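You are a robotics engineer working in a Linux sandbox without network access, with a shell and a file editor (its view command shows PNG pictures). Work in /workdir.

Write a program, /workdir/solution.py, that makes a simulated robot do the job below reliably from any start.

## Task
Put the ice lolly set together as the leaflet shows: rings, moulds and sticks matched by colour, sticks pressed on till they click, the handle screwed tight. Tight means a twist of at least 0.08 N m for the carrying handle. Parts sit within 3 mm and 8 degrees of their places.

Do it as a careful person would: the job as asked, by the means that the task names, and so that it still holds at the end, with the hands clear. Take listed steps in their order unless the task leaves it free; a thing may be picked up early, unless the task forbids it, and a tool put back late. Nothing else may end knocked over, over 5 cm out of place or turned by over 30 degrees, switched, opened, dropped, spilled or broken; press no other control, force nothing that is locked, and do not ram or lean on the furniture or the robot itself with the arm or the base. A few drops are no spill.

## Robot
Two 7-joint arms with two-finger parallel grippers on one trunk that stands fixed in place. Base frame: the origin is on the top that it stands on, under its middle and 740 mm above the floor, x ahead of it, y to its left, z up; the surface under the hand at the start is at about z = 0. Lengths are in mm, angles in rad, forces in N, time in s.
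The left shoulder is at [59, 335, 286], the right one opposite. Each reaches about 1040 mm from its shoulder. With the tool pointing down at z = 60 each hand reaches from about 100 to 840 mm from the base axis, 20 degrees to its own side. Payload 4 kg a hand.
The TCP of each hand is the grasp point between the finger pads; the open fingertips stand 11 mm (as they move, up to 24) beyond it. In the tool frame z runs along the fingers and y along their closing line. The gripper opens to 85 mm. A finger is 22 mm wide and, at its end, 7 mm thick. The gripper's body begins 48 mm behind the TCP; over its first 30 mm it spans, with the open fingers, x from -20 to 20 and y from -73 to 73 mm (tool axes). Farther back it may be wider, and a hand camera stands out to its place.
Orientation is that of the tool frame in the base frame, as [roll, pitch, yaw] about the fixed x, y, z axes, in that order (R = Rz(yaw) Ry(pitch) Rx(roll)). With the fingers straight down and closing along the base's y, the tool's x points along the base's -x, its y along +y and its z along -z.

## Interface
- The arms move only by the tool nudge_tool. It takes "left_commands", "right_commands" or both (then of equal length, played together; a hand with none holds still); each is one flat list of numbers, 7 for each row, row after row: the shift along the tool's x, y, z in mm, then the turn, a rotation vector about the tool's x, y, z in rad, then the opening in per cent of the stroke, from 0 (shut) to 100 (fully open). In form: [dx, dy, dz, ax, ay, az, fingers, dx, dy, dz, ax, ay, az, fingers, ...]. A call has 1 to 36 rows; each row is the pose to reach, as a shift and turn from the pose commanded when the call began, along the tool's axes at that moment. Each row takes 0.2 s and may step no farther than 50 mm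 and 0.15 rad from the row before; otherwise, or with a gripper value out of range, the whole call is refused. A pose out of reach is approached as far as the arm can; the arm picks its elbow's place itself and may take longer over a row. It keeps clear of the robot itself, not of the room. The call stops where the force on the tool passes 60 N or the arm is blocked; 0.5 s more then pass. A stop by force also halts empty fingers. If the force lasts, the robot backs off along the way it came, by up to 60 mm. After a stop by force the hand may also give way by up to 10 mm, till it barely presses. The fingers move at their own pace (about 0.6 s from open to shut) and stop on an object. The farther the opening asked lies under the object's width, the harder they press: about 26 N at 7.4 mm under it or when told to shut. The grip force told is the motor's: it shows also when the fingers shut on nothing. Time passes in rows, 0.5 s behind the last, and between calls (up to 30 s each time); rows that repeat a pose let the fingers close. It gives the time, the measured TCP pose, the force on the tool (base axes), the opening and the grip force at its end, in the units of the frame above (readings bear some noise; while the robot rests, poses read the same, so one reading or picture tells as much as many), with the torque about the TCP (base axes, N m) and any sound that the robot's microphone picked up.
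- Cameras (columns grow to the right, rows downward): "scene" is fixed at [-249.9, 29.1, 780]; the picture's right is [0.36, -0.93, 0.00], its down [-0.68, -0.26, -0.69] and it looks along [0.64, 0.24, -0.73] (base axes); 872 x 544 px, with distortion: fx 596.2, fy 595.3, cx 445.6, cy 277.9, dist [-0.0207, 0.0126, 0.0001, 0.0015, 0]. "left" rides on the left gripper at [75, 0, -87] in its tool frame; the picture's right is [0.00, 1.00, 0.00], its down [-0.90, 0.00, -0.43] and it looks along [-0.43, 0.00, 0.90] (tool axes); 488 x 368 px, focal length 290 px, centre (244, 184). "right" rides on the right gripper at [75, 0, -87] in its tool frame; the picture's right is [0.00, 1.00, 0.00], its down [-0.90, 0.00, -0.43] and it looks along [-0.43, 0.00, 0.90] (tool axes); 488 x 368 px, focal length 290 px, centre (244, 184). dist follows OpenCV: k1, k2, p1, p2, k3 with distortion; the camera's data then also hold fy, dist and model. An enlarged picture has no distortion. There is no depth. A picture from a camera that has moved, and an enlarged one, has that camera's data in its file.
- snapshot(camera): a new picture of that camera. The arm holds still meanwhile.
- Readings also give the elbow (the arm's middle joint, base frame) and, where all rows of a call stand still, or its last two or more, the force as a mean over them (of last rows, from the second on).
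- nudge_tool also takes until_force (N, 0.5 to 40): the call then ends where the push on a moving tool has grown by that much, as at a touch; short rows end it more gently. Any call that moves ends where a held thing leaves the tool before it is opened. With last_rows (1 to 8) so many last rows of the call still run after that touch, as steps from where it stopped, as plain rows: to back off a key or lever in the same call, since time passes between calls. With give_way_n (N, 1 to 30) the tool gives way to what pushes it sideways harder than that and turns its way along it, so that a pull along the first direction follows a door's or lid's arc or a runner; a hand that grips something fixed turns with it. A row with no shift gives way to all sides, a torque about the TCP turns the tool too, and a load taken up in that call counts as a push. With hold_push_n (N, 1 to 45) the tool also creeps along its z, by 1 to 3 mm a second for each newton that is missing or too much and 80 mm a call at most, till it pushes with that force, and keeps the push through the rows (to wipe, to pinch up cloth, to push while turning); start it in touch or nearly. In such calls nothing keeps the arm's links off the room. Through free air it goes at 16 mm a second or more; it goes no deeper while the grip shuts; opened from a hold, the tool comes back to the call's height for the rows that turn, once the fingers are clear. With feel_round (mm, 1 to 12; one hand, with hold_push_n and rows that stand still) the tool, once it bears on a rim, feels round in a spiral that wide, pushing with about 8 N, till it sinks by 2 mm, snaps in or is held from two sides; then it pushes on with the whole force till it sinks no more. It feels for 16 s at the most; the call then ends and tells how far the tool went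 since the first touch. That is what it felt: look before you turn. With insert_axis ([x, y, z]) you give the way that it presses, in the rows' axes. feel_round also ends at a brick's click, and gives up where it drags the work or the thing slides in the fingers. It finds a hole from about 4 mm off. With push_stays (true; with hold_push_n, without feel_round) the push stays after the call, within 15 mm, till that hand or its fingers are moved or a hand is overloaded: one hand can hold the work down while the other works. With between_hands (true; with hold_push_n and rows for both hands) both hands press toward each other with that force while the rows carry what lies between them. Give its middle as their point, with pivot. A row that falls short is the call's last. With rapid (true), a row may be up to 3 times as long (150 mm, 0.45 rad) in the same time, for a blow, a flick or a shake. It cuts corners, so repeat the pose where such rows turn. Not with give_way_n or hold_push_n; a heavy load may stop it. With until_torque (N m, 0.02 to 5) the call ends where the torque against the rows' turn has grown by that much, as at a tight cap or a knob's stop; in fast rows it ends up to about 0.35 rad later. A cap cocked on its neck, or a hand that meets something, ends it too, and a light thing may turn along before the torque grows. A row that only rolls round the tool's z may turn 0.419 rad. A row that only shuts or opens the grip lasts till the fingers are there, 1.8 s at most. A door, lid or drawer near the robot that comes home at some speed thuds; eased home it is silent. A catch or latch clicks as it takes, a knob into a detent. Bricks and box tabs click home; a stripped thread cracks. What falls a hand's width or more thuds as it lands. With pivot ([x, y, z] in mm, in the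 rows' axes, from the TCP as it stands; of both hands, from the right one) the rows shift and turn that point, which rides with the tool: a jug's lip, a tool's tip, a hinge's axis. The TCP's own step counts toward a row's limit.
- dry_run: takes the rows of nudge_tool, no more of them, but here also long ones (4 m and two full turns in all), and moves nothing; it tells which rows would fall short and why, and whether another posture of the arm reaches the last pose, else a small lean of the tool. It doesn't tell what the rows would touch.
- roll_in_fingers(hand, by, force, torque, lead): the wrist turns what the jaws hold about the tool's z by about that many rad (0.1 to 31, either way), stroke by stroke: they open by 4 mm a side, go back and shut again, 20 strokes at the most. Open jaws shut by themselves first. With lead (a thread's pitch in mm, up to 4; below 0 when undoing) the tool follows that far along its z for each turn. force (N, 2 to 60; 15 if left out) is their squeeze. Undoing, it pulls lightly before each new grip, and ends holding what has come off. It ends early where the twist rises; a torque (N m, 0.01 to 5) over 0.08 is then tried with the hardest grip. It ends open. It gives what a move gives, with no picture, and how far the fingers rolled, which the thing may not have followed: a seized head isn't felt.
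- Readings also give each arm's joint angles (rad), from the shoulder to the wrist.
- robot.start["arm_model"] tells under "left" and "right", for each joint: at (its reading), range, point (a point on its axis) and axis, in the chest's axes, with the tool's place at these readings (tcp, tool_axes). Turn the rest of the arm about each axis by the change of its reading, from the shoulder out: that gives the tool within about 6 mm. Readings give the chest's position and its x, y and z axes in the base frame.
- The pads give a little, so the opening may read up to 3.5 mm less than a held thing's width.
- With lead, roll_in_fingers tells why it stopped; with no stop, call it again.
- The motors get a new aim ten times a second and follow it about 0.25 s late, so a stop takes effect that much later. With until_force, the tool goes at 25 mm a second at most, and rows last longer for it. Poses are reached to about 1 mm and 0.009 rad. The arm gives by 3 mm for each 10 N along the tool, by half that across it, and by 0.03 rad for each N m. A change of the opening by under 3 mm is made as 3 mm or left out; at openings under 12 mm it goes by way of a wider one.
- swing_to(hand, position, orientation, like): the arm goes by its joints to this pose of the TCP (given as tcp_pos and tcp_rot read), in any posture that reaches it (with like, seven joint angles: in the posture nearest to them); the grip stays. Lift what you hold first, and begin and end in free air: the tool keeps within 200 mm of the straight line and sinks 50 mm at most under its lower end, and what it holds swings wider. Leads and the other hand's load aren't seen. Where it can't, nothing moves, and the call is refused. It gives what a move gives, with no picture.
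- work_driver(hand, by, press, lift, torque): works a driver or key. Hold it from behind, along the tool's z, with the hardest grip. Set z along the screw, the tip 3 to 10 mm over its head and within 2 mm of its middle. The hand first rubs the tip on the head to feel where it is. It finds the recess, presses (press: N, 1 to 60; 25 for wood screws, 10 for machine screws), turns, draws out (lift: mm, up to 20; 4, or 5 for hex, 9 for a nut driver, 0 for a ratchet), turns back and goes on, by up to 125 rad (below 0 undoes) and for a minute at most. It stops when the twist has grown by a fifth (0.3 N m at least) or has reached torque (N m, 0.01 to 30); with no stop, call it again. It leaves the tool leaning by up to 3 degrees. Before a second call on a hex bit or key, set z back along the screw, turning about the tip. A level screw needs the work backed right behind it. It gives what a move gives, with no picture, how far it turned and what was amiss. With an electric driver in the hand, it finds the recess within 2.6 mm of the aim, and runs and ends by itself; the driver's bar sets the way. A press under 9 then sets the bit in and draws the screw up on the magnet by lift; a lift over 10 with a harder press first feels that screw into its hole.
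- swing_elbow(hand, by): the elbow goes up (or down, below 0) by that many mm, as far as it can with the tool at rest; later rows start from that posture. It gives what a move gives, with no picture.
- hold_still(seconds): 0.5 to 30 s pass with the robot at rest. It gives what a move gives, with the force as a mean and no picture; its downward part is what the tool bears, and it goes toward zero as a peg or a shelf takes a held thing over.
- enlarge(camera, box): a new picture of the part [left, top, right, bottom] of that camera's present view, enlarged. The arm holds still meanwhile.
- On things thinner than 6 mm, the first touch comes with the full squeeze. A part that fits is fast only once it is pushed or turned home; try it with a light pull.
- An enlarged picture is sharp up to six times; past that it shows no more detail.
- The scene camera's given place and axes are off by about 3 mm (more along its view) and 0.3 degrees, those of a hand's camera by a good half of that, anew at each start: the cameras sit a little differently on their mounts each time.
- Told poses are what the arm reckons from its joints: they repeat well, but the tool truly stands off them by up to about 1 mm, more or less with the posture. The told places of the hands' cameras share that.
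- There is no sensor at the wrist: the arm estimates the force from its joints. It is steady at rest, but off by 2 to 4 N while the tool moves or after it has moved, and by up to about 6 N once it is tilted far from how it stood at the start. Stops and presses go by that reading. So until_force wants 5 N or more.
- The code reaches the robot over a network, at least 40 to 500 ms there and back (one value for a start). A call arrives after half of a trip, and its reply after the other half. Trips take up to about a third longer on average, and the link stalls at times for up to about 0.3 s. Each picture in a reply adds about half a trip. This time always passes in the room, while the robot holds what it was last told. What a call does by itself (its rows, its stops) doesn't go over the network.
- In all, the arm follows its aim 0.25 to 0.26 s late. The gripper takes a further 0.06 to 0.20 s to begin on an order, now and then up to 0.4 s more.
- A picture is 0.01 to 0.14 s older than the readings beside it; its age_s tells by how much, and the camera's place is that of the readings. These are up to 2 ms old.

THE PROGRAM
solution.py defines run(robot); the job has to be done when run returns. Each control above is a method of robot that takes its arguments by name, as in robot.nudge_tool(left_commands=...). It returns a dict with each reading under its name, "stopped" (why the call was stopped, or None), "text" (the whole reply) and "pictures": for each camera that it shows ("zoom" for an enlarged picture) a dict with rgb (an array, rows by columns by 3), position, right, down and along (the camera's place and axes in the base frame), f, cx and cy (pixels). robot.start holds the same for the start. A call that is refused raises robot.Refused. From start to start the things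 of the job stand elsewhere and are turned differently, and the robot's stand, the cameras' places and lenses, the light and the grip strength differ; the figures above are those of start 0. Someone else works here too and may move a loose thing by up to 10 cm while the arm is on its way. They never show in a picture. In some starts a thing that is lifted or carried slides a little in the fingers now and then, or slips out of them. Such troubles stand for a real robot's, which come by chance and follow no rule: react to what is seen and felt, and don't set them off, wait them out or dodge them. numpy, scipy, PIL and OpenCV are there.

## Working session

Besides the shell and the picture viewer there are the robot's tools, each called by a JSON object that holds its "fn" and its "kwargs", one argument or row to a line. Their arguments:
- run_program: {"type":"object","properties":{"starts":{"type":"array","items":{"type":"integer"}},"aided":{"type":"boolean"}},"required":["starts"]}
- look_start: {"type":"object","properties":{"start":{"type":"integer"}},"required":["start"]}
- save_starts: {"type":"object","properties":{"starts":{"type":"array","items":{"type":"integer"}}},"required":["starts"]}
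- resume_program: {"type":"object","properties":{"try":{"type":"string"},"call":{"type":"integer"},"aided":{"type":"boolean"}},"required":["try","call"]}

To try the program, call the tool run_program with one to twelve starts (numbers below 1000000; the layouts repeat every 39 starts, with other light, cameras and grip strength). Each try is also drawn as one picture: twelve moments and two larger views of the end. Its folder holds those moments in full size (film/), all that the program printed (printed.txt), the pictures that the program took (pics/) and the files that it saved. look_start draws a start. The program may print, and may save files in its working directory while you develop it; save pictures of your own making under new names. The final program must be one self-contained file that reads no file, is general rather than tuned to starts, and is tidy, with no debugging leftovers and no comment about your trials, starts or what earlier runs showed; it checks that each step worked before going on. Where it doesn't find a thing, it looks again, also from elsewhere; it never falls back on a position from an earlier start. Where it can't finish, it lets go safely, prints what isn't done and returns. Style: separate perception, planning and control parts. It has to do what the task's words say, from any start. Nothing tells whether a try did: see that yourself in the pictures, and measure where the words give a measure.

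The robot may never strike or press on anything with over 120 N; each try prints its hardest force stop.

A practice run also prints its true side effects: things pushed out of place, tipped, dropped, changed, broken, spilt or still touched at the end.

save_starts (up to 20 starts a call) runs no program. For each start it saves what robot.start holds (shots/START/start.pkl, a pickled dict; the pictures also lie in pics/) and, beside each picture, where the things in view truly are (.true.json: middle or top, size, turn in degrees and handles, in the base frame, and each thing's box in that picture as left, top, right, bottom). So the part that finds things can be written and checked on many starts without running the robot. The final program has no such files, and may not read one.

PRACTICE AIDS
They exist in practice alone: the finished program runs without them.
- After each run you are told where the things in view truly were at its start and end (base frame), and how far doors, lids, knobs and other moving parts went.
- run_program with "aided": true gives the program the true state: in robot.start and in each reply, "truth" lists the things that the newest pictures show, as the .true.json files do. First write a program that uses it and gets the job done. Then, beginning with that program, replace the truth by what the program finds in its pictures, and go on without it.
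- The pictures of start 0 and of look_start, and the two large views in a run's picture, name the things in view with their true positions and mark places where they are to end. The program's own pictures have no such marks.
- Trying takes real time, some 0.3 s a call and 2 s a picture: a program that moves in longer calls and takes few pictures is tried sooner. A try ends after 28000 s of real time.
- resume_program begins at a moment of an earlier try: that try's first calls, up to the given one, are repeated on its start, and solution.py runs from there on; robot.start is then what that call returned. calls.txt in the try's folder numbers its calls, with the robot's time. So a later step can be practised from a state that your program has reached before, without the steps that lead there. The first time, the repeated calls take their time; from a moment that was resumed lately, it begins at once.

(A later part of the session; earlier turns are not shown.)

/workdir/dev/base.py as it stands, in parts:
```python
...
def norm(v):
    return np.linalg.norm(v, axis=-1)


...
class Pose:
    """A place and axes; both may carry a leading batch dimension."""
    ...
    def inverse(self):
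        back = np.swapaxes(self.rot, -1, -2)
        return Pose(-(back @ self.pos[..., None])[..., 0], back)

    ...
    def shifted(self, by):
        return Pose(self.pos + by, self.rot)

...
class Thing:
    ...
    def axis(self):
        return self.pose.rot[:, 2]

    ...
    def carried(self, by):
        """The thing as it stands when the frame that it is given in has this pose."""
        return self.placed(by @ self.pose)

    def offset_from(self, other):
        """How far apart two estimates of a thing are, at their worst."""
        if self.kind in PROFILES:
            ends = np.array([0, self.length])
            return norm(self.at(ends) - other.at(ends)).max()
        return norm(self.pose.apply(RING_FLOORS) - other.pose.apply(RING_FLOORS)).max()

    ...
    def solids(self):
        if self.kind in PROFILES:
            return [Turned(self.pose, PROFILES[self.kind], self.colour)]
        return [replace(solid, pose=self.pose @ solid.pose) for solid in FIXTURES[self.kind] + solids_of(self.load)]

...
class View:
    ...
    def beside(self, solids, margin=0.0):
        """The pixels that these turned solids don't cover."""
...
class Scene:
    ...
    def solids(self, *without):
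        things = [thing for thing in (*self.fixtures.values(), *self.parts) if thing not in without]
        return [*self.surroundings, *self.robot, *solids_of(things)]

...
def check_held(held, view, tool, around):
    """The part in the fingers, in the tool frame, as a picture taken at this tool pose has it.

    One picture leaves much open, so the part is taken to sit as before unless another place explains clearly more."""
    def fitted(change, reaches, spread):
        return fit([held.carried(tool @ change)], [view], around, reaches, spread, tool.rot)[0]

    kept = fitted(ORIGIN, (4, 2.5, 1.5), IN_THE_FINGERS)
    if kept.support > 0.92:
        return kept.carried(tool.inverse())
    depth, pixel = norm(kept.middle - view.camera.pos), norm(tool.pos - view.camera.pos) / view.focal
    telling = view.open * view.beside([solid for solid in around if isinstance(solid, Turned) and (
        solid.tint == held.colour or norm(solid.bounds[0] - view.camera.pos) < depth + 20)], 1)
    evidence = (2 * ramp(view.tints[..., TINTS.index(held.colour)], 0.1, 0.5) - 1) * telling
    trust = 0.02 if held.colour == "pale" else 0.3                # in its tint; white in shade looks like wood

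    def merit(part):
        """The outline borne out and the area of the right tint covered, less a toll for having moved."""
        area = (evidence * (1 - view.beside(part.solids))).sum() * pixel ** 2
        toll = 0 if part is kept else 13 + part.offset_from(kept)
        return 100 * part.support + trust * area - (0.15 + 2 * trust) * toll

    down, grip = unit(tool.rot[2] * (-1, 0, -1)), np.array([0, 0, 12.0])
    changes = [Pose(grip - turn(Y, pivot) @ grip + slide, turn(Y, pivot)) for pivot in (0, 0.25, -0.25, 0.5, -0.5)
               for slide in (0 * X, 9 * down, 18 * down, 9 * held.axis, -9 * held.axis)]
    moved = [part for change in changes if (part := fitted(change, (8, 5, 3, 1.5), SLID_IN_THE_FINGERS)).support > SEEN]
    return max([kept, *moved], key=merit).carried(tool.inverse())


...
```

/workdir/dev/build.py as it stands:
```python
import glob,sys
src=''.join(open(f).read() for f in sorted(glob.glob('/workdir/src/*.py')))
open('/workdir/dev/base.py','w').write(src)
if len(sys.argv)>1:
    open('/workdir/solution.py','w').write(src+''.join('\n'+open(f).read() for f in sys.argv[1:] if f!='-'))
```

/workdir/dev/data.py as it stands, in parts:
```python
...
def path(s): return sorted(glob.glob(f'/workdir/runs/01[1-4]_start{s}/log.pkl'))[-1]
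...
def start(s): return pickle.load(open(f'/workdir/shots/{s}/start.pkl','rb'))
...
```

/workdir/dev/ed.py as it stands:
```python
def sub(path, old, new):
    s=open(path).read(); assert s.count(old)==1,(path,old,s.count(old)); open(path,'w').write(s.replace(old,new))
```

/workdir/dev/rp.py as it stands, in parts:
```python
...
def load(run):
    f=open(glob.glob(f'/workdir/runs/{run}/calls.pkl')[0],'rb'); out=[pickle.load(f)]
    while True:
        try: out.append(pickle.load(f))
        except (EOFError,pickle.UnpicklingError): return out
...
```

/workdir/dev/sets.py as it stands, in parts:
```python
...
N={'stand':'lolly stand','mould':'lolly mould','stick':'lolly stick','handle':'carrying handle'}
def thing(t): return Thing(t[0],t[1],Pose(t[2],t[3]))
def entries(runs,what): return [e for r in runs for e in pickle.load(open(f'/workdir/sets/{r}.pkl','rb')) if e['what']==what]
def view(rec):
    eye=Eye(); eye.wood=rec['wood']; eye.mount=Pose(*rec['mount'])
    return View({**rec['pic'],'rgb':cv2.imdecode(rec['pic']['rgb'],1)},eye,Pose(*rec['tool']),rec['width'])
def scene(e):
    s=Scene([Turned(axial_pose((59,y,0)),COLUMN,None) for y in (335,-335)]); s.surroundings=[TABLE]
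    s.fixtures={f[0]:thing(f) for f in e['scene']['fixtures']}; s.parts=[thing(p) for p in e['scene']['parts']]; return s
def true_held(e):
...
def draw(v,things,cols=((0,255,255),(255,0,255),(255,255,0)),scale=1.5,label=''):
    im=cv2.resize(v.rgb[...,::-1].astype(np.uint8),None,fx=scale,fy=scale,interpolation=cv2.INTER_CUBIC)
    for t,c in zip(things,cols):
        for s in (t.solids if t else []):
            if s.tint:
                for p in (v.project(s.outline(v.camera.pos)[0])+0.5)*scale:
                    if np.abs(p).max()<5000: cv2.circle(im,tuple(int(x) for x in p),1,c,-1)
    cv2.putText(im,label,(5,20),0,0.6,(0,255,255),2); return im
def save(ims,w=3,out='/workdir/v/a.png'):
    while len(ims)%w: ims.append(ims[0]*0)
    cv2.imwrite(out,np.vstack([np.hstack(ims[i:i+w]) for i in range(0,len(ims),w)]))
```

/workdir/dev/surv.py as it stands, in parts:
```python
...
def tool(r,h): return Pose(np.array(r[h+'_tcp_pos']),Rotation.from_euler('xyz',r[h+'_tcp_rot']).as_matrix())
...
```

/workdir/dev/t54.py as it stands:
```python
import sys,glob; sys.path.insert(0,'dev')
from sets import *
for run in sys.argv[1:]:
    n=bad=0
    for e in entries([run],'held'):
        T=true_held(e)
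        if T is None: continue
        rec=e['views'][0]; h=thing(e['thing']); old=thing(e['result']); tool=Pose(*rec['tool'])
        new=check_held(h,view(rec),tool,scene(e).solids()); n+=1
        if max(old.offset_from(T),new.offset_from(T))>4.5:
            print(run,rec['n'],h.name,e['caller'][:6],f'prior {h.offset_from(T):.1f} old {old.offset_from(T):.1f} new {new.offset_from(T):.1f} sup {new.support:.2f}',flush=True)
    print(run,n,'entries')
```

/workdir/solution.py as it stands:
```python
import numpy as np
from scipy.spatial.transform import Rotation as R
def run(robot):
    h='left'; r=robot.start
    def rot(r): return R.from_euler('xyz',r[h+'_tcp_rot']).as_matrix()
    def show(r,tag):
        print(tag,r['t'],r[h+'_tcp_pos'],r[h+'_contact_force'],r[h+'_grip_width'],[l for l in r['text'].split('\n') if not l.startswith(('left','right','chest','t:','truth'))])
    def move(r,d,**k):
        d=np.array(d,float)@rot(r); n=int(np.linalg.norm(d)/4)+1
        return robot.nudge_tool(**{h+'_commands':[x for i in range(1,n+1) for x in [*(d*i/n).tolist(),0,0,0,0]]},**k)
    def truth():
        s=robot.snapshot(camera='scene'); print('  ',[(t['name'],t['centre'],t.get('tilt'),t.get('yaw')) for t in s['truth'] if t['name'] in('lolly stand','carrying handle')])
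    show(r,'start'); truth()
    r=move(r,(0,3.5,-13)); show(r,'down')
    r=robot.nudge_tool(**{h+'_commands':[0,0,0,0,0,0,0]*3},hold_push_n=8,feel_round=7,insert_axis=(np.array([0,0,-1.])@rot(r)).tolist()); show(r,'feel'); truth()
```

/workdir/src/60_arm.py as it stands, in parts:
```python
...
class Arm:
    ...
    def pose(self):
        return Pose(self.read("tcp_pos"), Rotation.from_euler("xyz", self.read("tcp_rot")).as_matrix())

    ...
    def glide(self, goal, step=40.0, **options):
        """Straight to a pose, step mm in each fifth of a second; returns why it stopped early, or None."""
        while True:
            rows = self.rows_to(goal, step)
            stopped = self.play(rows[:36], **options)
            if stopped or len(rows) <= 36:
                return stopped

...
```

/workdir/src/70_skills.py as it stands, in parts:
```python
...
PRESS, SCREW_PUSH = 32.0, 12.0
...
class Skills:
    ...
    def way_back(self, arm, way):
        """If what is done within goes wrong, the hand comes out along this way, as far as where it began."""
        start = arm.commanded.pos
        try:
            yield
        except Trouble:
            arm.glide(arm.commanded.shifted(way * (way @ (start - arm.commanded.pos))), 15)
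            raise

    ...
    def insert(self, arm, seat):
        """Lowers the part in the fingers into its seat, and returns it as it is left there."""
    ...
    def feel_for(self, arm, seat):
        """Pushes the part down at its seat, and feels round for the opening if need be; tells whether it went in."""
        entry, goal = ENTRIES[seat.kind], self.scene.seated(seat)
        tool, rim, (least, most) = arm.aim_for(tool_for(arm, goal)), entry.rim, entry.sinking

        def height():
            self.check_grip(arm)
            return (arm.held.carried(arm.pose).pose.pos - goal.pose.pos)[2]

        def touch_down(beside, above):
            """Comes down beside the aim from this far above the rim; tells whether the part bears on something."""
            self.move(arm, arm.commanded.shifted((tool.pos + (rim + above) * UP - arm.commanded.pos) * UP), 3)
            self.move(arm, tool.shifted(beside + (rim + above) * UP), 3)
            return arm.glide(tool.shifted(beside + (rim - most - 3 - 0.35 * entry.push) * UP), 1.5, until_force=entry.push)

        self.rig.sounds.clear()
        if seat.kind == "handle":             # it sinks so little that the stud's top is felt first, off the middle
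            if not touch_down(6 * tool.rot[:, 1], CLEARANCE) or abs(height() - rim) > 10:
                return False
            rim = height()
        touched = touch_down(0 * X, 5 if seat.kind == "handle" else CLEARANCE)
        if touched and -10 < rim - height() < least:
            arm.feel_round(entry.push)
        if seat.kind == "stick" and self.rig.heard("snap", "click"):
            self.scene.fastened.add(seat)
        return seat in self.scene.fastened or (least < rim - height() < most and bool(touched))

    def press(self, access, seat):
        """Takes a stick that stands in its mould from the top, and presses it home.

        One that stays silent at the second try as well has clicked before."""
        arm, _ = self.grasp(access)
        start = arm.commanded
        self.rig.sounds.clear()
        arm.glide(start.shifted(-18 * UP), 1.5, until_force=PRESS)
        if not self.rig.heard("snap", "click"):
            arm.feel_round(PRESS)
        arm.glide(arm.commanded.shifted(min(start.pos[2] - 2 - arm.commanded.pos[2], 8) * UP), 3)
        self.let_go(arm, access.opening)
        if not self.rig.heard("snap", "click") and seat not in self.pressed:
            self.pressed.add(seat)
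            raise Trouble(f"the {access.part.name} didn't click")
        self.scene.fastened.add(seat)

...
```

```bash
cd /workdir && python3 - <<'E'
import sys; sys.path.insert(0,'dev')
from ed import sub
p='src/70_skills.py'
sub(p,'''        arm.glide(arm.commanded.shifted(min(start.pos[2] - 2 - arm.commanded.pos[2], 8) * UP), 3)
''','')
sub(p,'''        start = arm.commanded
        self.rig.sounds.clear()
        arm.glide(start.shifted(-18 * UP), 1.5, until_force=PRESS)''','''        self.rig.sounds.clear()
        arm.glide(arm.commanded.shifted(-18 * UP), 1.5, until_force=PRESS)''')
E
sed -n 150,192p runs/026_start75/log.txt | grep -v -e ' swing ' -e shows | cut -c1-170; echo ...; sed -n 380,410p runs/026_start75/log.txt | grep -v -e ' swing ' -e shows | cut -c1-170
```

```text
   #145 293s nudge l [341.9, 277.4, 195.0] F [0.7, -1.5, -0.6] Mz -0.1 w 56.0
  stand True [363.1 221.   -1.4] 50.2 sup 0.94 err [ 1.1 -1.  -1.4]
  part green mould (0.2s) sup 0.0 moved [-0.   0.  -0.2] err [ 0.3 -0.8 -1.7]
PLAN 293s (1s) blue mould [510. 410.  47.] tilt1 left slant0 w36 open56 -> ('mould', 2) cost 0.1+1.2
   #147 295s nudge l [341.9, 277.6, 194.3] F [0.8, -1.5, -0.7] Mz -0.1 w 56.0
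  part blue mould (0.0s) sup 0.83 moved [0.4 0.2 0. ] err [ 0.4 -0.7 -0.1]
   #151 301s nudge l [510.7, 410.1, 126.1] F [2.2, -0.2, 0.1] Mz -0.01 w 56.0 {'until_force': 12.0}
  part blue mould (0.1s) sup 0.9 moved [0.2 0.1 0. ] err [ 0.6 -0.6 -0.1]
   #154 303s nudge l [510.8, 409.8, 82.6] F [3.1, -0.9, 0.0] Mz 0.14 w 56.0 {'until_force': 12.0}
   #155 304s nudge l [511.3, 410.0, 82.8] F [1.4, -0.9, 0.1] Mz 0.02 w 34.8
   #156 307s nudge l [510.9, 409.9, 137.7] F [1.6, -0.1, -1.3] Mz -0.16 w 34.8 {'until_force': 20}
   #157 308s nudge l [511.0, 409.8, 192.9] F [2.0, -0.5, -1.2] Mz -0.05 w 34.8
  held (0.4s) sup 0.85 foot [-0.6  0.1 74.5] moved [-0.8  0.6 -0.4] axis [ 0.003  0.003 -1.   ] err [1.2 0.2 0.4]
 onward (0s) blue mould [510. 410.  47.] tilt1 left slant0 w36 open56 -> ('mould', 2) cost 0.0+1.2
  held (0.5s) sup 0.76 foot [-0.5 -0.3 75. ] moved [ 0.1 -0.3  0.5] axis [ 0.002  0.009 -1.   ] err [ 0.4 -0.9 -0.2]
  stand True [363.2 221.3  -1.5] 50.1 sup 0.92 err [ 1.2 -0.7 -1.5]
   #161 315s nudge l [303.5, 232.2, 126.6] F [1.9, -0.3, -0.2] Mz 0.18 w 34.8 {'until_force': 12.0}
  held (0.8s) sup 0.88 foot [-10.2  -0.1  72.1] moved [-9.8  0.1 -2.9] axis [ 0.196  0.01  -0.981] err [ 0.8 -3.1  1.8]
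   #163 318s nudge l [303.9, 232.0, 192.7] F [1.6, -0.3, -1.4] Mz -0.04 w 34.8
Trouble: the blue mould has slid in the fingers
 onward (0s) blue mould [510. 410.  47.] tilt1 left slant11 w36 open56 -> ('mould', 2) cost 0.0+0.4
  held (0.5s) sup 0.88 foot [-9.  -0.3 72.2] moved [ 1.2 -0.1  0.1] axis [ 0.185  0.012 -0.983] err [ 0.5 -2.5  2. ]
  stand True [363.3 221.5  -1.7] 50.1 sup 0.94 err [ 1.3 -0.5 -1.7]
   #166 323s nudge l [304.5, 227.2, 124.5] F [2.7, -0.6, 0.3] Mz 0.09 w 34.8 {'until_force': 12.0}
  held (0.5s) sup 0.79 foot [-8.8 -0.4 72. ] moved [ 0.2 -0.1 -0.2] axis [ 0.179  0.016 -0.984] err [ 1.  -2.3  1.1]
  stand True [363.3 221.5  -1.4] 50.1 sup 0.92 err [ 1.3 -0.5 -1.4]
   #168 325s nudge l [304.6, 227.2, 124.7] F [2.7, -0.6, 0.2] Mz 0.08 w 34.8
   #169 326s nudge l [304.4, 227.3, 124.5] F [2.7, -1.0, 0.2] Mz 0.09 w 34.8
   #170 329s nudge l [305.1, 226.9, 109.7] F [1.8, -0.9, 0.7] Mz 0.02 w 34.8 {'until_force': 9} stopped in row 14 (left hand): the force on the tool changed by as much as
   #171 331s nudge l [305.1, 226.5, 190.3] F [0.1, -1.2, -1.6] Mz 0.02 w 34.8
  held (0.7s) sup 0.79 foot [-8.1 -0.3 72.1] moved [0.7 0.1 0.1] axis [ 0.177  0.015 -0.984] err [ 0.8 -2.5  1.9]
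  stand True [363.  221.6  -1.6] 50.1 sup 0.94 err [ 1.  -0.4 -1.6]
   #173 335s nudge l [303.9, 227.9, 123.7] F [2.1, 0.9, 0.8] Mz 0.11 w 34.8 {'until_force': 12.0}
  held (0.5s) sup 0.83 foot [-8.2 -0.4 71.8] moved [-0.  -0.1 -0.4] axis [ 0.168  0.017 -0.986] err [ 0.5 -1.8  1.6]
  stand True [363.  221.5  -1.3] 50.1 sup 0.92 err [ 1.  -0.5 -1.3]
   #175 337s nudge l [304.2, 227.8, 125.2] F [2.7, 0.9, 0.6] Mz 0.07 w 34.8
   #176 337s nudge l [304.2, 228.1, 125.0] F [1.7, -0.4, 0.8] Mz 0.06 w 34.8
   #177 341s nudge l [304.7, 226.8, 109.2] F [0.5, -0.7, 1.7] Mz 0.05 w 34.8 {'until_force': 9} stopped in row 14 (left hand): the force on the tool changed by as much as
   #178 342s nudge l [304.3, 228.0, 115.3] F [0.3, -0.5, -0.7] Mz -0.21 w 34.8
...
   #361 700s nudge r [381.6, 163.2, 227.7] F [-0.5, -1.7, -1.6] Mz -0.14 w 34.8
  part blue stick (0.0s) sup 0.87 moved [-0.1 -0.   0. ] err [ 1.2 -0.2 -0.4]
   #365 706s nudge r [167.1, 66.7, 139.8] F [-1.3, -1.0, -1.0] Mz 0.27 w 34.8 {'until_force': 12.0}
  part blue stick (0.1s) sup 0.9 moved [ 0.2  0.1 -0. ] err [ 1.4 -0.1 -0.4]
   #368 709s nudge r [167.5, 66.8, 95.5] F [-1.3, 0.0, -0.2] Mz 0.1 w 34.8 {'until_force': 12.0}
   #369 710s nudge r [167.4, 66.8, 96.1] F [-1.3, -0.1, -0.9] Mz 0.02 w 16.5
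   #370 713s nudge r [167.0, 67.1, 151.4] F [-0.3, 0.2, -2.8] Mz -0.11 w 16.0 {'until_force': 20}
   #371 714s nudge r [167.3, 66.9, 206.6] F [-0.3, -1.0, -3.5] Mz -0.11 w 16.0
  held (0.6s) sup 0.71 foot [-7.  -0.  80.6] moved [-7.1  0.1 -4.5] axis [ 0.114  0.006 -0.993] err [ 2.9 -1.7  1.2]
 onward (0s) blue stick [167.  67.  59.] tilt0 right slant7 w15 open35 -> ('stick', 5) cost 0.0+0.2
  held (0.5s) sup 0.64 foot [-6.3  0.3 80.6] moved [0.7 0.4 0. ] axis [ 0.113  0.007 -0.994] err [ 0.6 -2.4  0.9]
  stand True [363.2 221.7  -1.4] 50.1 sup 0.88 err [ 1.2 -0.3 -1.4]
   #376 724s nudge r [422.3, 207.3, 136.0] F [-0.9, -1.5, -1.2] Mz 0.25 w 16.0 {'until_force': 12.0}
  held (0.9s) sup 0.53 foot [-5.9  0.3 80.5] moved [ 0.4 -0.  -0.1] axis [ 0.11   0.005 -0.994] err [ 1.2 -2.6  0.8]
  stand True [363.2 221.8  -1.1] 50.1 sup 0.87 err [ 1.2 -0.2 -1.1]
   #378 726s nudge r [422.3, 207.3, 136.1] F [-0.9, -1.4, -1.1] Mz 0.24 w 16.0
   #379 727s nudge r [422.3, 207.3, 136.1] F [-1.0, -1.4, -1.0] Mz 0.23 w 16.0
   #380 732s nudge r [422.8, 207.3, 117.8] F [-0.6, -1.3, 0.3] Mz 0.03 w 16.0 {'until_force': 20} stopped in row 25 (right hand): the force on the tool changed by as much
   #381 734s nudge r [422.3, 206.9, 223.6] F [-1.0, -1.4, -1.8] Mz -0.16 w 16.0
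  held (0.7s) sup 0.64 foot [-5.6  0.5 80.5] moved [ 0.3  0.2 -0.1] axis [ 0.108  0.005 -0.994] err [ 1.3 -1.8  1.5]
  stand True [363.4 222.1  -1.2] 50.1 sup 0.88 err [ 1.4  0.1 -1.2]
   #383 740s nudge r [422.7, 207.6, 135.4] F [-1.6, -1.0, -0.4] Mz 0.18 w 16.0 {'until_force': 12.0}
  held (0.6s) sup 0.53 foot [-5.3  0.6 80.4] moved [ 0.3  0.1 -0. ] axis [ 0.107  0.004 -0.994] err [ 0.6 -1.8  1.4]
  stand True [363.3 222.1  -1.1] 50.1 sup 0.87 err [ 1.3  0.1 -1.1]
   #385 742s nudge r [422.7, 207.6, 135.9] F [-1.3, -0.9, -0.5] Mz 0.17 w 16.0
   #386 742s nudge r [422.7, 207.7, 136.9] F [-0.9, -0.8, -0.9] Mz 0.06 w 16.0
   #387 749s nudge r [424.4, 208.3, 117.8] F [-2.4, -1.2, 1.6] Mz 0.03 w 16.0 {'until_force': 28} stopped in row 28 (right hand): the force on the tool changed by as much
   #388 750s nudge r [423.8, 207.2, 123.3] F [-1.7, -1.0, -2.0] Mz 0.0 w 16.0
```

```bash
cd /workdir && export OMP_NUM_THREADS=1 OPENBLAS_NUM_THREADS=1; cat dev/sets.py; for i in $(seq 50); do [ -s /tmp/d1.txt ] && [ -s /tmp/d2.txt ] && break; sleep 10; done; cat /tmp/d1.txt /tmp/d2.txt; ps aux | grep dump | head
```

```text
import pickle,cv2,numpy as np,base as B
from base import *
cv2.setNumThreads(1); np.set_printoptions(suppress=True,linewidth=200)
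N={'stand':'lolly stand','mould':'lolly mould','stick':'lolly stick','handle':'carrying handle'}
def thing(t): return Thing(t[0],t[1],Pose(t[2],t[3]))
def entries(runs,what): return [e for r in runs for e in pickle.load(open(f'/workdir/sets/{r}.pkl','rb')) if e['what']==what]
def view(rec):
    eye=Eye(); eye.wood=rec['wood']; eye.mount=Pose(*rec['mount'])
    return View({**rec['pic'],'rgb':cv2.imdecode(rec['pic']['rgb'],1)},eye,Pose(*rec['tool']),rec['width'])
def scene(e):
    s=Scene([Turned(axial_pose((59,y,0)),COLUMN,None) for y in (335,-335)]); s.surroundings=[TABLE]
    s.fixtures={f[0]:thing(f) for f in e['scene']['fixtures']}; s.parts=[thing(p) for p in e['scene']['parts']]; return s
def true_held(e):
    rec=e['views'][0]; tool=Pose(*rec['tool']); h=thing(e['thing'])
    T=[t for t in rec['truth'] or [] if t['name']==N[h.kind] and norm(t['centre']-tool.pos)<85]
    if not T: return None
    t=min(T,key=lambda t:norm(t['centre']-h.carried(tool).middle)); c=tool.local(np.array(t['centre'],float))
    a=np.radians(np.arange(0,360,0.25)); ax=np.stack([np.sin(a),0*a,np.cos(a)],-1)
    grip=np.array([0,0,10.])-c
    miss=norm(np.cross(ax,grip))
    cost=np.abs(np.degrees(np.arccos(np.clip((ax@tool.rot.T)[:,2],-1,1)))-t.get('tilt',0))+0.3*np.maximum(miss-12,0)+0.02*np.degrees(np.arccos(np.clip(ax@h.axis,-1,1)))
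    k=ax[cost.argmin()]; return h.placed(axial_pose(c-h.length/2*k,k))
def draw(v,things,cols=((0,255,255),(255,0,255),(255,255,0)),scale=1.5,label=''):
    im=cv2.resize(v.rgb[...,::-1].astype(np.uint8),None,fx=scale,fy=scale,interpolation=cv2.INTER_CUBIC)
    for t,c in zip(things,cols):
        for s in (t.solids if t else []):
            if s.tint:
                for p in (v.project(s.outline(v.camera.pos)[0])+0.5)*scale:
                    if np.abs(p).max()<5000: cv2.circle(im,tuple(int(x) for x in p),1,c,-1)
    cv2.putText(im,label,(5,20),0,0.6,(0,255,255),2); return im
def save(ims,w=3,out='/workdir/v/a.png'):
    while len(ims)%w: ims.append(ims[0]*0)
    cv2.imwrite(out,np.vstack([np.hstack(ims[i:i+w]) for i in range(0,len(ims),w)]))
026_start75 218
026_start48 170
agent    10216  0.0  0.0   4320  2604 ?        S    01:50   0:00 grep dump
```

```bash
cd /workdir && export OMP_NUM_THREADS=1 OPENBLAS_NUM_THREADS=1; python3 dev/build.py; cat > dev/t56.py <<'E'
import sys; sys.path.insert(0,'dev')
from sets import *
run=sys.argv[1]; ns=[int(x) for x in sys.argv[2:]]; ims=[]
for e in entries([run],'held'):
    rec=e['views'][0]
    if rec['n'] not in ns: continue
    T=true_held(e); h=thing(e['thing']); tool=Pose(*rec['tool']); v=view(rec)
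    new=check_held(h,v,tool,scene(e).solids())
    t=[t for t in rec['truth'] if t['name']==N[h.kind] and norm(t['centre']-tool.pos)<85]
    print(rec['n'],h.name,'prior',h.pose.pos.round(1),h.axis.round(2),'new',new.pose.pos.round(1),new.axis.round(2),round(new.support,2),'true',T and (T.pose.pos.round(1),T.axis.round(2)),[x.get('tilt') for x in t])
    ims.append(draw(v,[new.carried(tool),T and T.carried(tool)],label=str(rec['n']))[150:,130:600])
save(ims,3)
E
python3 dev/t56.py 026_start75 158 160 162 165 372 375; python3 dev/t54.py 026_start75 026_start48 | tail -30
```

```text
158 blue mould prior [ 0.3 -0.5 74.9] [ 0.    0.01 -1.  ] new [-0.6  0.1 74.5] [ 0.  0. -1.] 0.85 true (array([-0. , -0.6, 74.9]), array([ 0.01,  0.  , -1.  ])) [0]
160 blue mould prior [-0.6  0.1 74.5] [ 0.  0. -1.] new [-0.5 -0.3 75. ] [ 0.    0.01 -1.  ] 0.76 true (array([ 1.1, -0. , 74.8]), array([-0.01,  0.  , -1.  ])) [1]
162 blue mould prior [-0.5 -0.3 75. ] [ 0.    0.01 -1.  ] new [-10.2  -0.1  72.1] [ 0.2   0.01 -0.98] 0.88 true (array([ 1.1,  0.3, 74.6]), array([-0.01,  0.  , -1.  ])) [1]
165 blue mould prior [-10.2  -0.1  72.1] [ 0.2   0.01 -0.98] new [-9.  -0.3 72.2] [ 0.19  0.01 -0.98] 0.88 true (array([-13.8,   0.3,  72.6]), array([ 0.36,  0.  , -0.93])) [10]
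372 blue stick prior [ 0.2 -0.2 85. ] [ 0.    0.01 -1.  ] new [-7.  -0.  80.6] [ 0.11  0.01 -0.99] 0.71 true (array([ 2.1,  0.3, 82.1]), array([-0.,  0., -1.])) [0]
375 blue stick prior [-7.  -0.  80.6] [ 0.11  0.01 -0.99] new [-6.3  0.3 80.6] [ 0.11  0.01 -0.99] 0.64 true (array([-9.9,  0.7, 80.8]), array([ 0.24,  0.  , -0.97])) [7]
026_start75 481 blue stick survey prior 5.2 old 5.1 new 5.1 sup 0.71
026_start75 483 blue stick survey prior 5.3 old 5.4 new 5.4 sup 0.60
026_start75 485 blue stick survey prior 5.1 old 5.4 new 5.4 sup 0.76
026_start75 488 blue stick survey prior 6.2 old 6.2 new 6.2 sup 0.76
026_start75 549 blue stick take prior 135.4 old 135.4 new 135.4 sup 0.00
026_start75 554 blue stick check_ prior 132.0 old 132.0 new 132.0 sup 0.00
026_start75 556 blue stick check_ prior 95.1 old 95.1 new 95.1 sup 0.00
026_start75 561 blue stick check_ prior 95.7 old 95.7 new 95.7 sup 0.00
026_start75 563 blue stick check_ prior 94.9 old 94.9 new 94.9 sup 0.00
026_start75 568 blue stick check_ prior 131.0 old 131.0 new 131.0 sup 0.00
026_start75 570 blue stick check_ prior 131.7 old 131.7 new 131.7 sup 0.00
026_start75 578 blue stick check_ prior 131.4 old 131.4 new 131.4 sup 0.00
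026_start75 582 blue stick survey prior 132.9 old 132.9 new 132.9 sup 0.00
026_start75 584 blue stick survey prior 133.3 old 133.3 new 133.3 sup 0.00
026_start75 586 blue stick survey prior 133.1 old 133.1 new 133.1 sup 0.00
026_start75 588 blue stick survey prior 133.1 old 133.1 new 133.1 sup 0.00
026_start75 590 blue stick survey prior 132.5 old 132.4 new 132.4 sup 0.02
026_start75 592 blue stick survey prior 132.9 old 132.9 new 132.9 sup 0.00
026_start75 594 blue stick survey prior 132.9 old 132.9 new 132.9 sup 0.00
026_start75 596 blue stick survey prior 132.7 old 132.7 new 132.7 sup 0.00
026_start75 598 blue stick survey prior 132.7 old 132.7 new 132.7 sup 0.00
026_start75 609 blue stick survey prior 132.9 old 132.9 new 132.9 sup 0.00
026_start75 642 blue stick check_ prior 131.5 old 131.5 new 131.5 sup 0.00
026_start75 95 entries
026_start48 49 blue mould take prior 1.4 old 8.8 new 8.8 sup 0.74
026_start48 51 blue mould check_ prior 9.2 old 9.0 new 9.0 sup 0.88
026_start48 53 blue mould check_ prior 8.8 old 8.8 new 8.8 sup 0.73
026_start48 501 handle check_ prior 4.8 old 4.9 new 4.9 sup 0.92
026_start48 603 handle check_ prior 4.9 old 4.5 new 4.5 sup 0.91
026_start48 61 entries
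```

View /workdir/v/a.png

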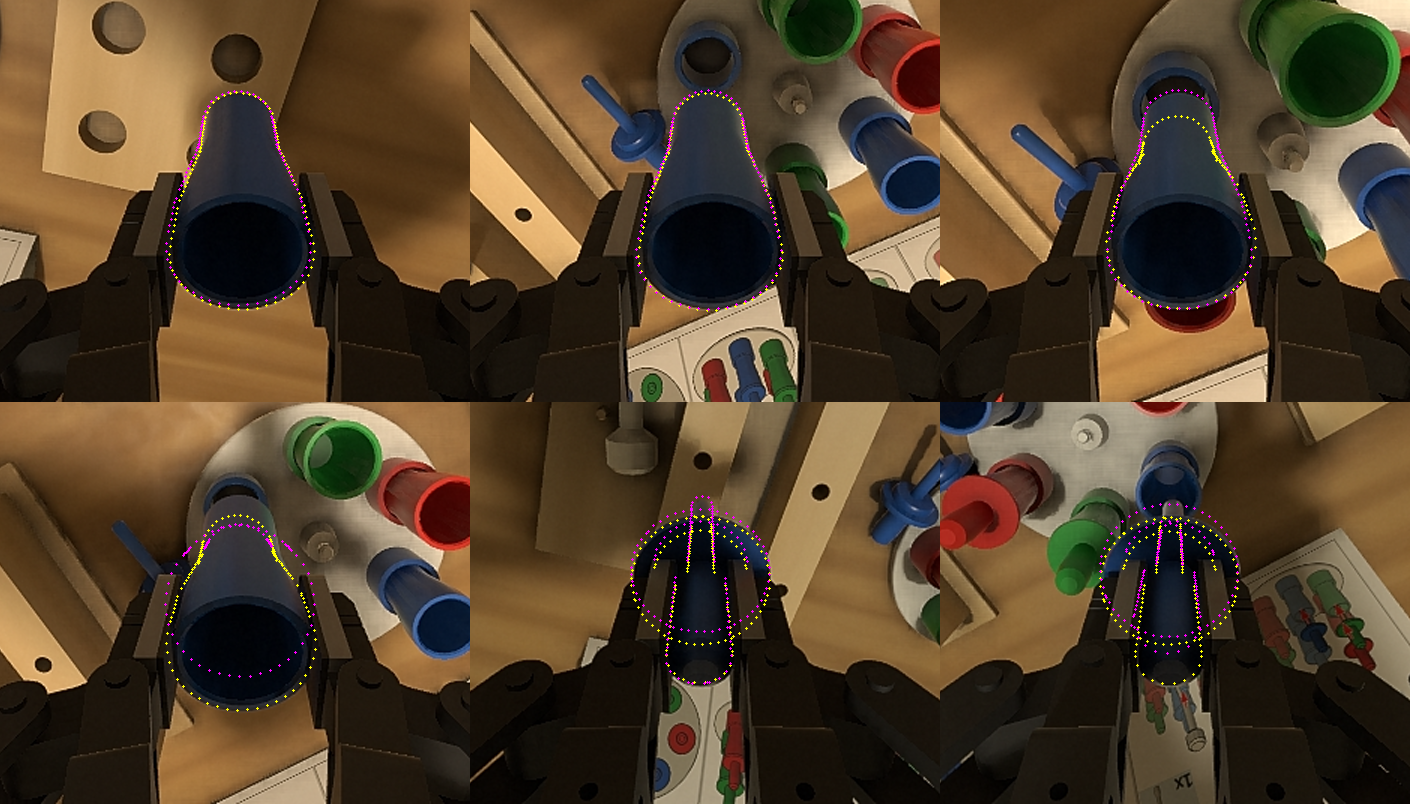

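```bash
cd /workdir && export OMP_NUM_THREADS=1 OPENBLAS_NUM_THREADS=1; cat > dev/t57.py <<'E'
import sys; sys.path.insert(0,'dev')
from sets import *
import inspect
src=inspect.getsource(check_held).replace("    return max([kept, *moved], key=merit)","""    for p in [kept,*sorted(moved,key=merit)[::-1][:4]]:
        q=p.carried(tool.inverse()); print('   ',q.pose.pos.round(1),q.axis.round(2),'sup',round(p.support,2),'area',round((evidence * (1 - view.beside(p.solids))).sum() * pixel ** 2),'off',round(p.offset_from(kept),1),'merit',round(merit(p),1))
    IM.append(np.dstack([(evidence*127+127).astype(np.uint8)]*3))
    return max([kept, *moved], key=merit)""")
IM=B.IM=[]; exec(src,B.__dict__); ims=[]
for a in sys.argv[1:]:
    run,n=a.split(':')
    for e in entries([run],'held'):
        rec=e['views'][0]
        if rec['n']!=int(n): continue
        T=true_held(e); h=thing(e['thing']); tool=Pose(*rec['tool']); v=view(rec); print(a,'true',T.pose.pos.round(1),T.axis.round(2),'mount',rec['mount'][0].round(1))
        new=B.check_held(h,v,tool,scene(e).solids())
        ims+=[cv2.resize(x[130:,130:360],None,fx=2,fy=2,interpolation=cv2.INTER_CUBIC) for x in ((255*(v.rgb[...,::-1]/255)**0.6).astype(np.uint8),IM[-1])]
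save(ims,4)
E
python3 dev/t57.py 026_start75:162 026_start75:372 026_start48:49 026_start48:51
```

```text
026_start75:162 true [ 1.1  0.3 74.6] [-0.01  0.   -1.  ] mount [-1.6 -1.8  0.3]
    [-0.9 -0.2 75. ] [ 0.    0.01 -1.  ] sup 0.71 area 1090 off 0.0 merit 398.2
    [-10.2  -0.1  72.1] [ 0.2   0.01 -0.98] sup 0.88 area 1114 off 9.8 merit 404.7
    [-10.7  -0.1  76.2] [ 0.15  0.01 -0.99] sup 0.84 area 1111 off 9.9 merit 399.9
    [-11.3  -0.2  76.3] [ 0.15  0.01 -0.99] sup 0.82 area 1111 off 10.5 merit 397.7
    [-1.9 -0.1 75.7] [ 0.01  0.01 -1.  ] sup 0.76 area 1101 off 1.2 merit 395.7
026_start75:372 true [ 2.1  0.3 82.1] [-0.  0. -1.] mount [1.1 0.7 2.1]
    [-0.4  0.3 84.3] [-0.01  0.01 -1.  ] sup 0.53 area 562 off 0.0 merit 221.3
    [-7.  -0.  80.6] [ 0.11  0.01 -0.99] sup 0.71 area 589 off 7.6 merit 231.9
    [-3.5  0.2 78.5] [ 0.08  0.01 -1.  ] sup 0.72 area 570 off 8.0 merit 227.4
    [-0.5  0.2 84.2] [-0.01  0.01 -1.  ] sup 0.68 area 564 off 0.2 merit 226.9
    [-9.3  0.3 73.8] [ 0.2   0.01 -0.98] sup 0.68 area 591 off 14.0 merit 224.7
026_start48:49 true [ 1.1  0.2 74.8] [ 0.01  0.   -1.  ] mount [ 0.5 -1.   5.5]
    [ 0.5 -0.4 75.5] [ 0.01  0.01 -1.  ] sup 0.65 area 1182 off 0.0 merit 419.9
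    [-1.1 -0.6 80.1] [-0.05  0.   -1.  ] sup 0.74 area 1217 off 7.8 merit 423.7
    [-1.1 -0.6 79.9] [-0.05  0.   -1.  ] sup 0.73 area 1217 off 7.5 merit 422.6
    [ 0.  -0.6 76.7] [-0.01  0.   -1.  ] sup 0.73 area 1192 off 2.3 merit 419.5
    [ 0.5 -0.6 77. ] [-0.03 -0.   -1.  ] sup 0.75 area 1183 off 3.5 merit 417.4
026_start48:51 true [ 6.3 -0.1 74.7] [-0.12  0.   -0.99] mount [ 0.5 -1.   5.5]
    [-0.6  0.3 80.4] [-0.05  0.   -1.  ] sup 0.88 area 1133 off 0.0 merit 427.9
    [-0.4  0.3 79. ] [-0.02  0.   -1.  ] sup 0.88 area 1132 off 2.9 merit 415.5
    [ 0.6  0.3 76.8] [-0.  0. -1.] sup 0.88 area 1132 off 6.0 merit 413.5
    [ 1.1  0.3 79.2] [-0.06  0.   -1.  ] sup 0.84 area 1134 off 2.1 merit 413.0
    [-1.8  0.3 81.1] [-0.03  0.   -1.  ] sup 0.89 area 1115 off 1.4 merit 412.3
```

View /workdir/v/a.png

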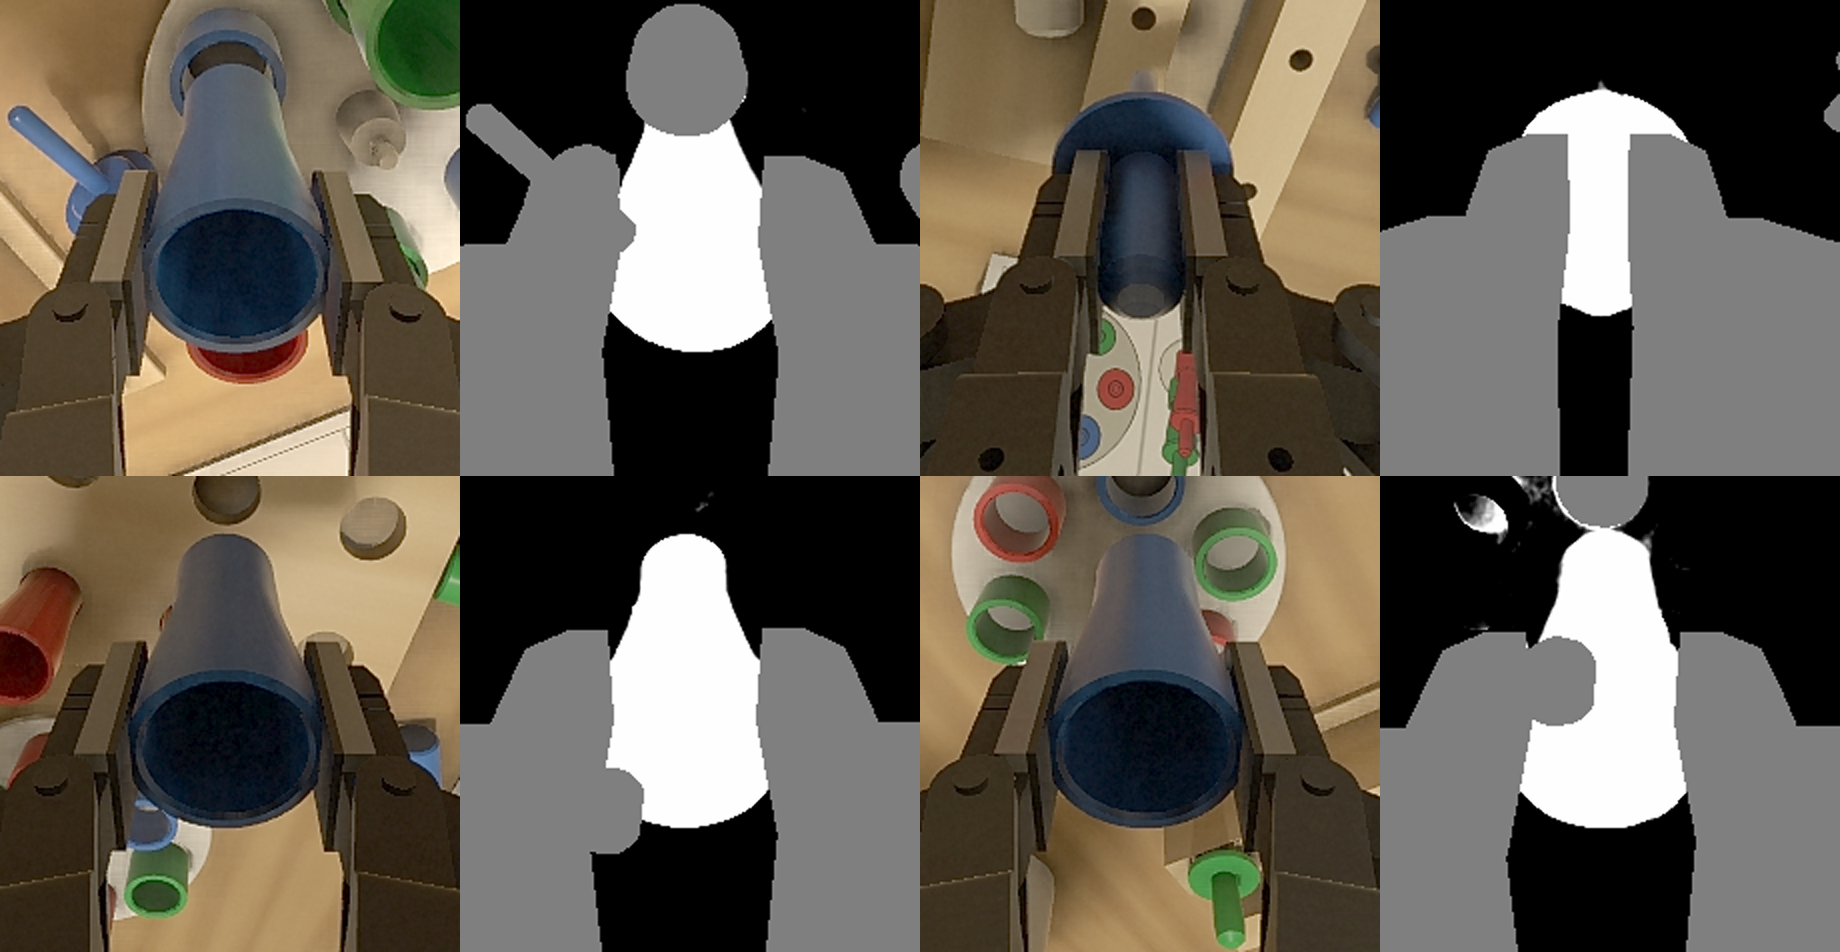

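```bash
cd /workdir && export OMP_NUM_THREADS=1 OPENBLAS_NUM_THREADS=1; cat > dev/t58.py <<'E'
# table of the hypotheses of check_held, with their true errors
import sys; sys.path.insert(0,'dev')
from sets import *
import inspect
src=inspect.getsource(check_held).replace("    return max([kept, *moved], key=merit)","""    OUT.append([(p.support,(evidence * (1 - view.beside(p.solids))).sum() * pixel ** 2,p.offset_from(kept),p.carried(tool.inverse()).pose.pos,p.carried(tool.inverse()).axis) for p in [kept,*moved]])
    return max([kept, *moved], key=merit)""")
OUT=B.OUT=[]; exec(src,B.__dict__); res=[]
for run in sys.argv[2:]:
    for e in entries([run],'held'):
        T=true_held(e)
        if T is None or (e['caller'].startswith('survey') and e['views'][0]['n']%3): continue
        rec=e['views'][0]; h=thing(e['thing']); tool=Pose(*rec['tool']); OUT.clear()
        new=B.check_held(h,view(rec),tool,scene(e).solids())
        if OUT: res.append(dict(run=run,n=rec['n'],name=h.name,caller=e['caller'],prior=h.offset_from(T),L=h.length,true=(T.pose.pos,T.axis),hyp=OUT[0],priorpose=(h.pose.pos,h.axis)))
pickle.dump(res,open(sys.argv[1],'wb')); print(len(res))
E
S=($(ls sets | sed 's/.pkl//' | grep -v ^017)); n=${#S[@]}; timeout 570 python3 dev/t58.py /tmp/h1.pkl ${S[@]:0:$((n/2))} & timeout 570 python3 dev/t58.py /tmp/h2.pkl ${S[@]:$((n/2))}; wait
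```

```text
481
652
```

```bash
cd /workdir && cat > dev/t59.py <<'E'
import pickle,numpy as np,itertools
R=[e for f in ('/tmp/h1.pkl','/tmp/h2.pkl') for e in pickle.load(open(f,'rb'))]
def off(a,b,L): return max(np.linalg.norm(a[0]-b[0]),np.linalg.norm(a[0]+L*a[1]-b[0]-L*b[1]))
# entries whose prior is near the truth (no slide) or clearly off by a fresh slide
prev={}
for e in R:
    e['H']=np.array([(s,a,o,off((p,ax),e['true'],e['L'])) for s,a,o,p,ax in e['hyp']])
R=[e for e in R if e['prior']<60]
def ramp(v,a,b): return np.clip((v-a)/(b-a),0,1)
def ev(c0,lo,hi,k,tc,tp,show=False):
    fp=fn=0; tot=0
    for e in R:
        s,a,o,err=e['H'].T; trust=tp if e['name']=='handle' else tc
        toll=c0*ramp(o,lo,hi)+o; toll[0]=0
        m=100*s+trust*a-k*(0.15+2*trust)*toll; i=m.argmax(); best=err.min()
        tot+=min(err[i],12)
        if err[i]>5 and err[0]<4: fp+=1; show and print('FP',e['run'],e['n'],e['name'],e['caller'],err[[0,i]].round(1),(m[i]-m[0]).round(1))
        elif err[i]>6 and best<4: fn+=1; show and print('FN',e['run'],e['n'],e['name'],e['caller'],err[[0,i]].round(1),best.round(1),(m[i]-m[err.argmin()]).round(1))
    return fp,fn,round(tot/len(R),3)
print(len(R),'now',ev(13,-2,-1,1,0.3,0.02,True))
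for c0,(lo,hi),k in itertools.product((13,20,28),((-2,-1),(1,4),(2,5)),(1,1.3)): print(c0,lo,hi,k,ev(c0,lo,hi,k,0.3,0.02))
E
python3 dev/t59.py
```

```text
FP 022_start51 183 blue mould check_load [ 1.1 11.4] 0.0
FP 022_start51 588 handle check_load [ 0.8 25.5] 8.1
FN 022_start55 195 blue mould check_load [6.2 9.9] 3.3 51.4
FP 022_start61 93 red mould check_load [1.1 9. ] 1.4
FN 022_start74 430 green stick take [26.4 17.5] 3.0 4.5
FP 023_start41 163 blue mould check_load [ 0.8 11.2] 14.6
FP 023_start45 70 blue mould take [3.  5.9] 1.4
FN 023_start45 72 blue mould check_load [6.1 6.1] 1.7 17.0
FP 023_start45 130 blue mould take [2.6 7.6] 7.7
FN 023_start45 137 blue mould check_load [10.7 10.7] 2.3 28.2
FN 023_start45 144 blue mould check_load [9.6 9.6] 2.9 39.8
FN 023_start45 169 blue mould check_load [9. 9.] 3.2 30.4
FN 023_start48 246 blue mould check_load [39.3  6.8] 3.6 9.3
FN 023_start48 382 blue mould check_load [37.6  6.4] 3.2 9.4
FN 023_start48 414 blue mould check_load [39.4  6.5] 3.4 5.0
FN 023_start48 454 blue mould check_load [38.9  6.4] 3.4 9.3
FN 023_start48 462 blue mould check_load [38.3  6.3] 3.2 10.5
FP 023_start52 160 blue mould check_load [ 3.4 11.9] 0.3
FN 023_start52 163 blue mould check_load [ 8.4 11.1] 3.8 82.3
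FP 026_start48 49 blue mould take [1.1 8.8] 3.8
FN 026_start48 53 blue mould check_load [8.8 8.8] 3.4 20.3
FP 026_start75 162 blue mould check_load [ 2.1 11.6] 6.5
FN 026_start75 167 blue mould check_load [9. 9.] 3.3 26.4
FN 026_start75 172 blue mould check_load [9.3 9.3] 1.9 30.0
FN 026_start75 197 blue mould check_load [8. 8.] 2.2 30.2
FP 026_start75 372 blue stick take [3.7 9.1] 10.6
1117 now (10, 16, np.float64(2.766))
13 -2 -1 1 (10, 16, np.float64(2.766))
13 -2 -1 1.3 (5, 16, np.float64(2.722))
13 1 4 1 (6, 18, np.float64(2.818))
13 1 4 1.3 (1, 18, np.float64(2.78))
13 2 5 1 (5, 17, np.float64(2.868))
13 2 5 1.3 (4, 17, np.float64(2.846))
20 -2 -1 1 (5, 16, np.float64(2.706))
20 -2 -1 1.3 (2, 16, np.float64(2.687))
20 1 4 1 (2, 18, np.float64(2.778))
20 1 4 1.3 (1, 17, np.float64(2.753))
20 2 5 1 (4, 17, np.float64(2.85))
20 2 5 1.3 (4, 17, np.float64(2.809))
28 -2 -1 1 (2, 16, np.float64(2.683))
28 -2 -1 1.3 (1, 17, np.float64(2.682))
28 1 4 1 (2, 18, np.float64(2.763))
28 1 4 1.3 (0, 17, np.float64(2.738))
28 2 5 1 (4, 17, np.float64(2.818))
28 2 5 1.3 (4, 18, np.float64(2.81))
```

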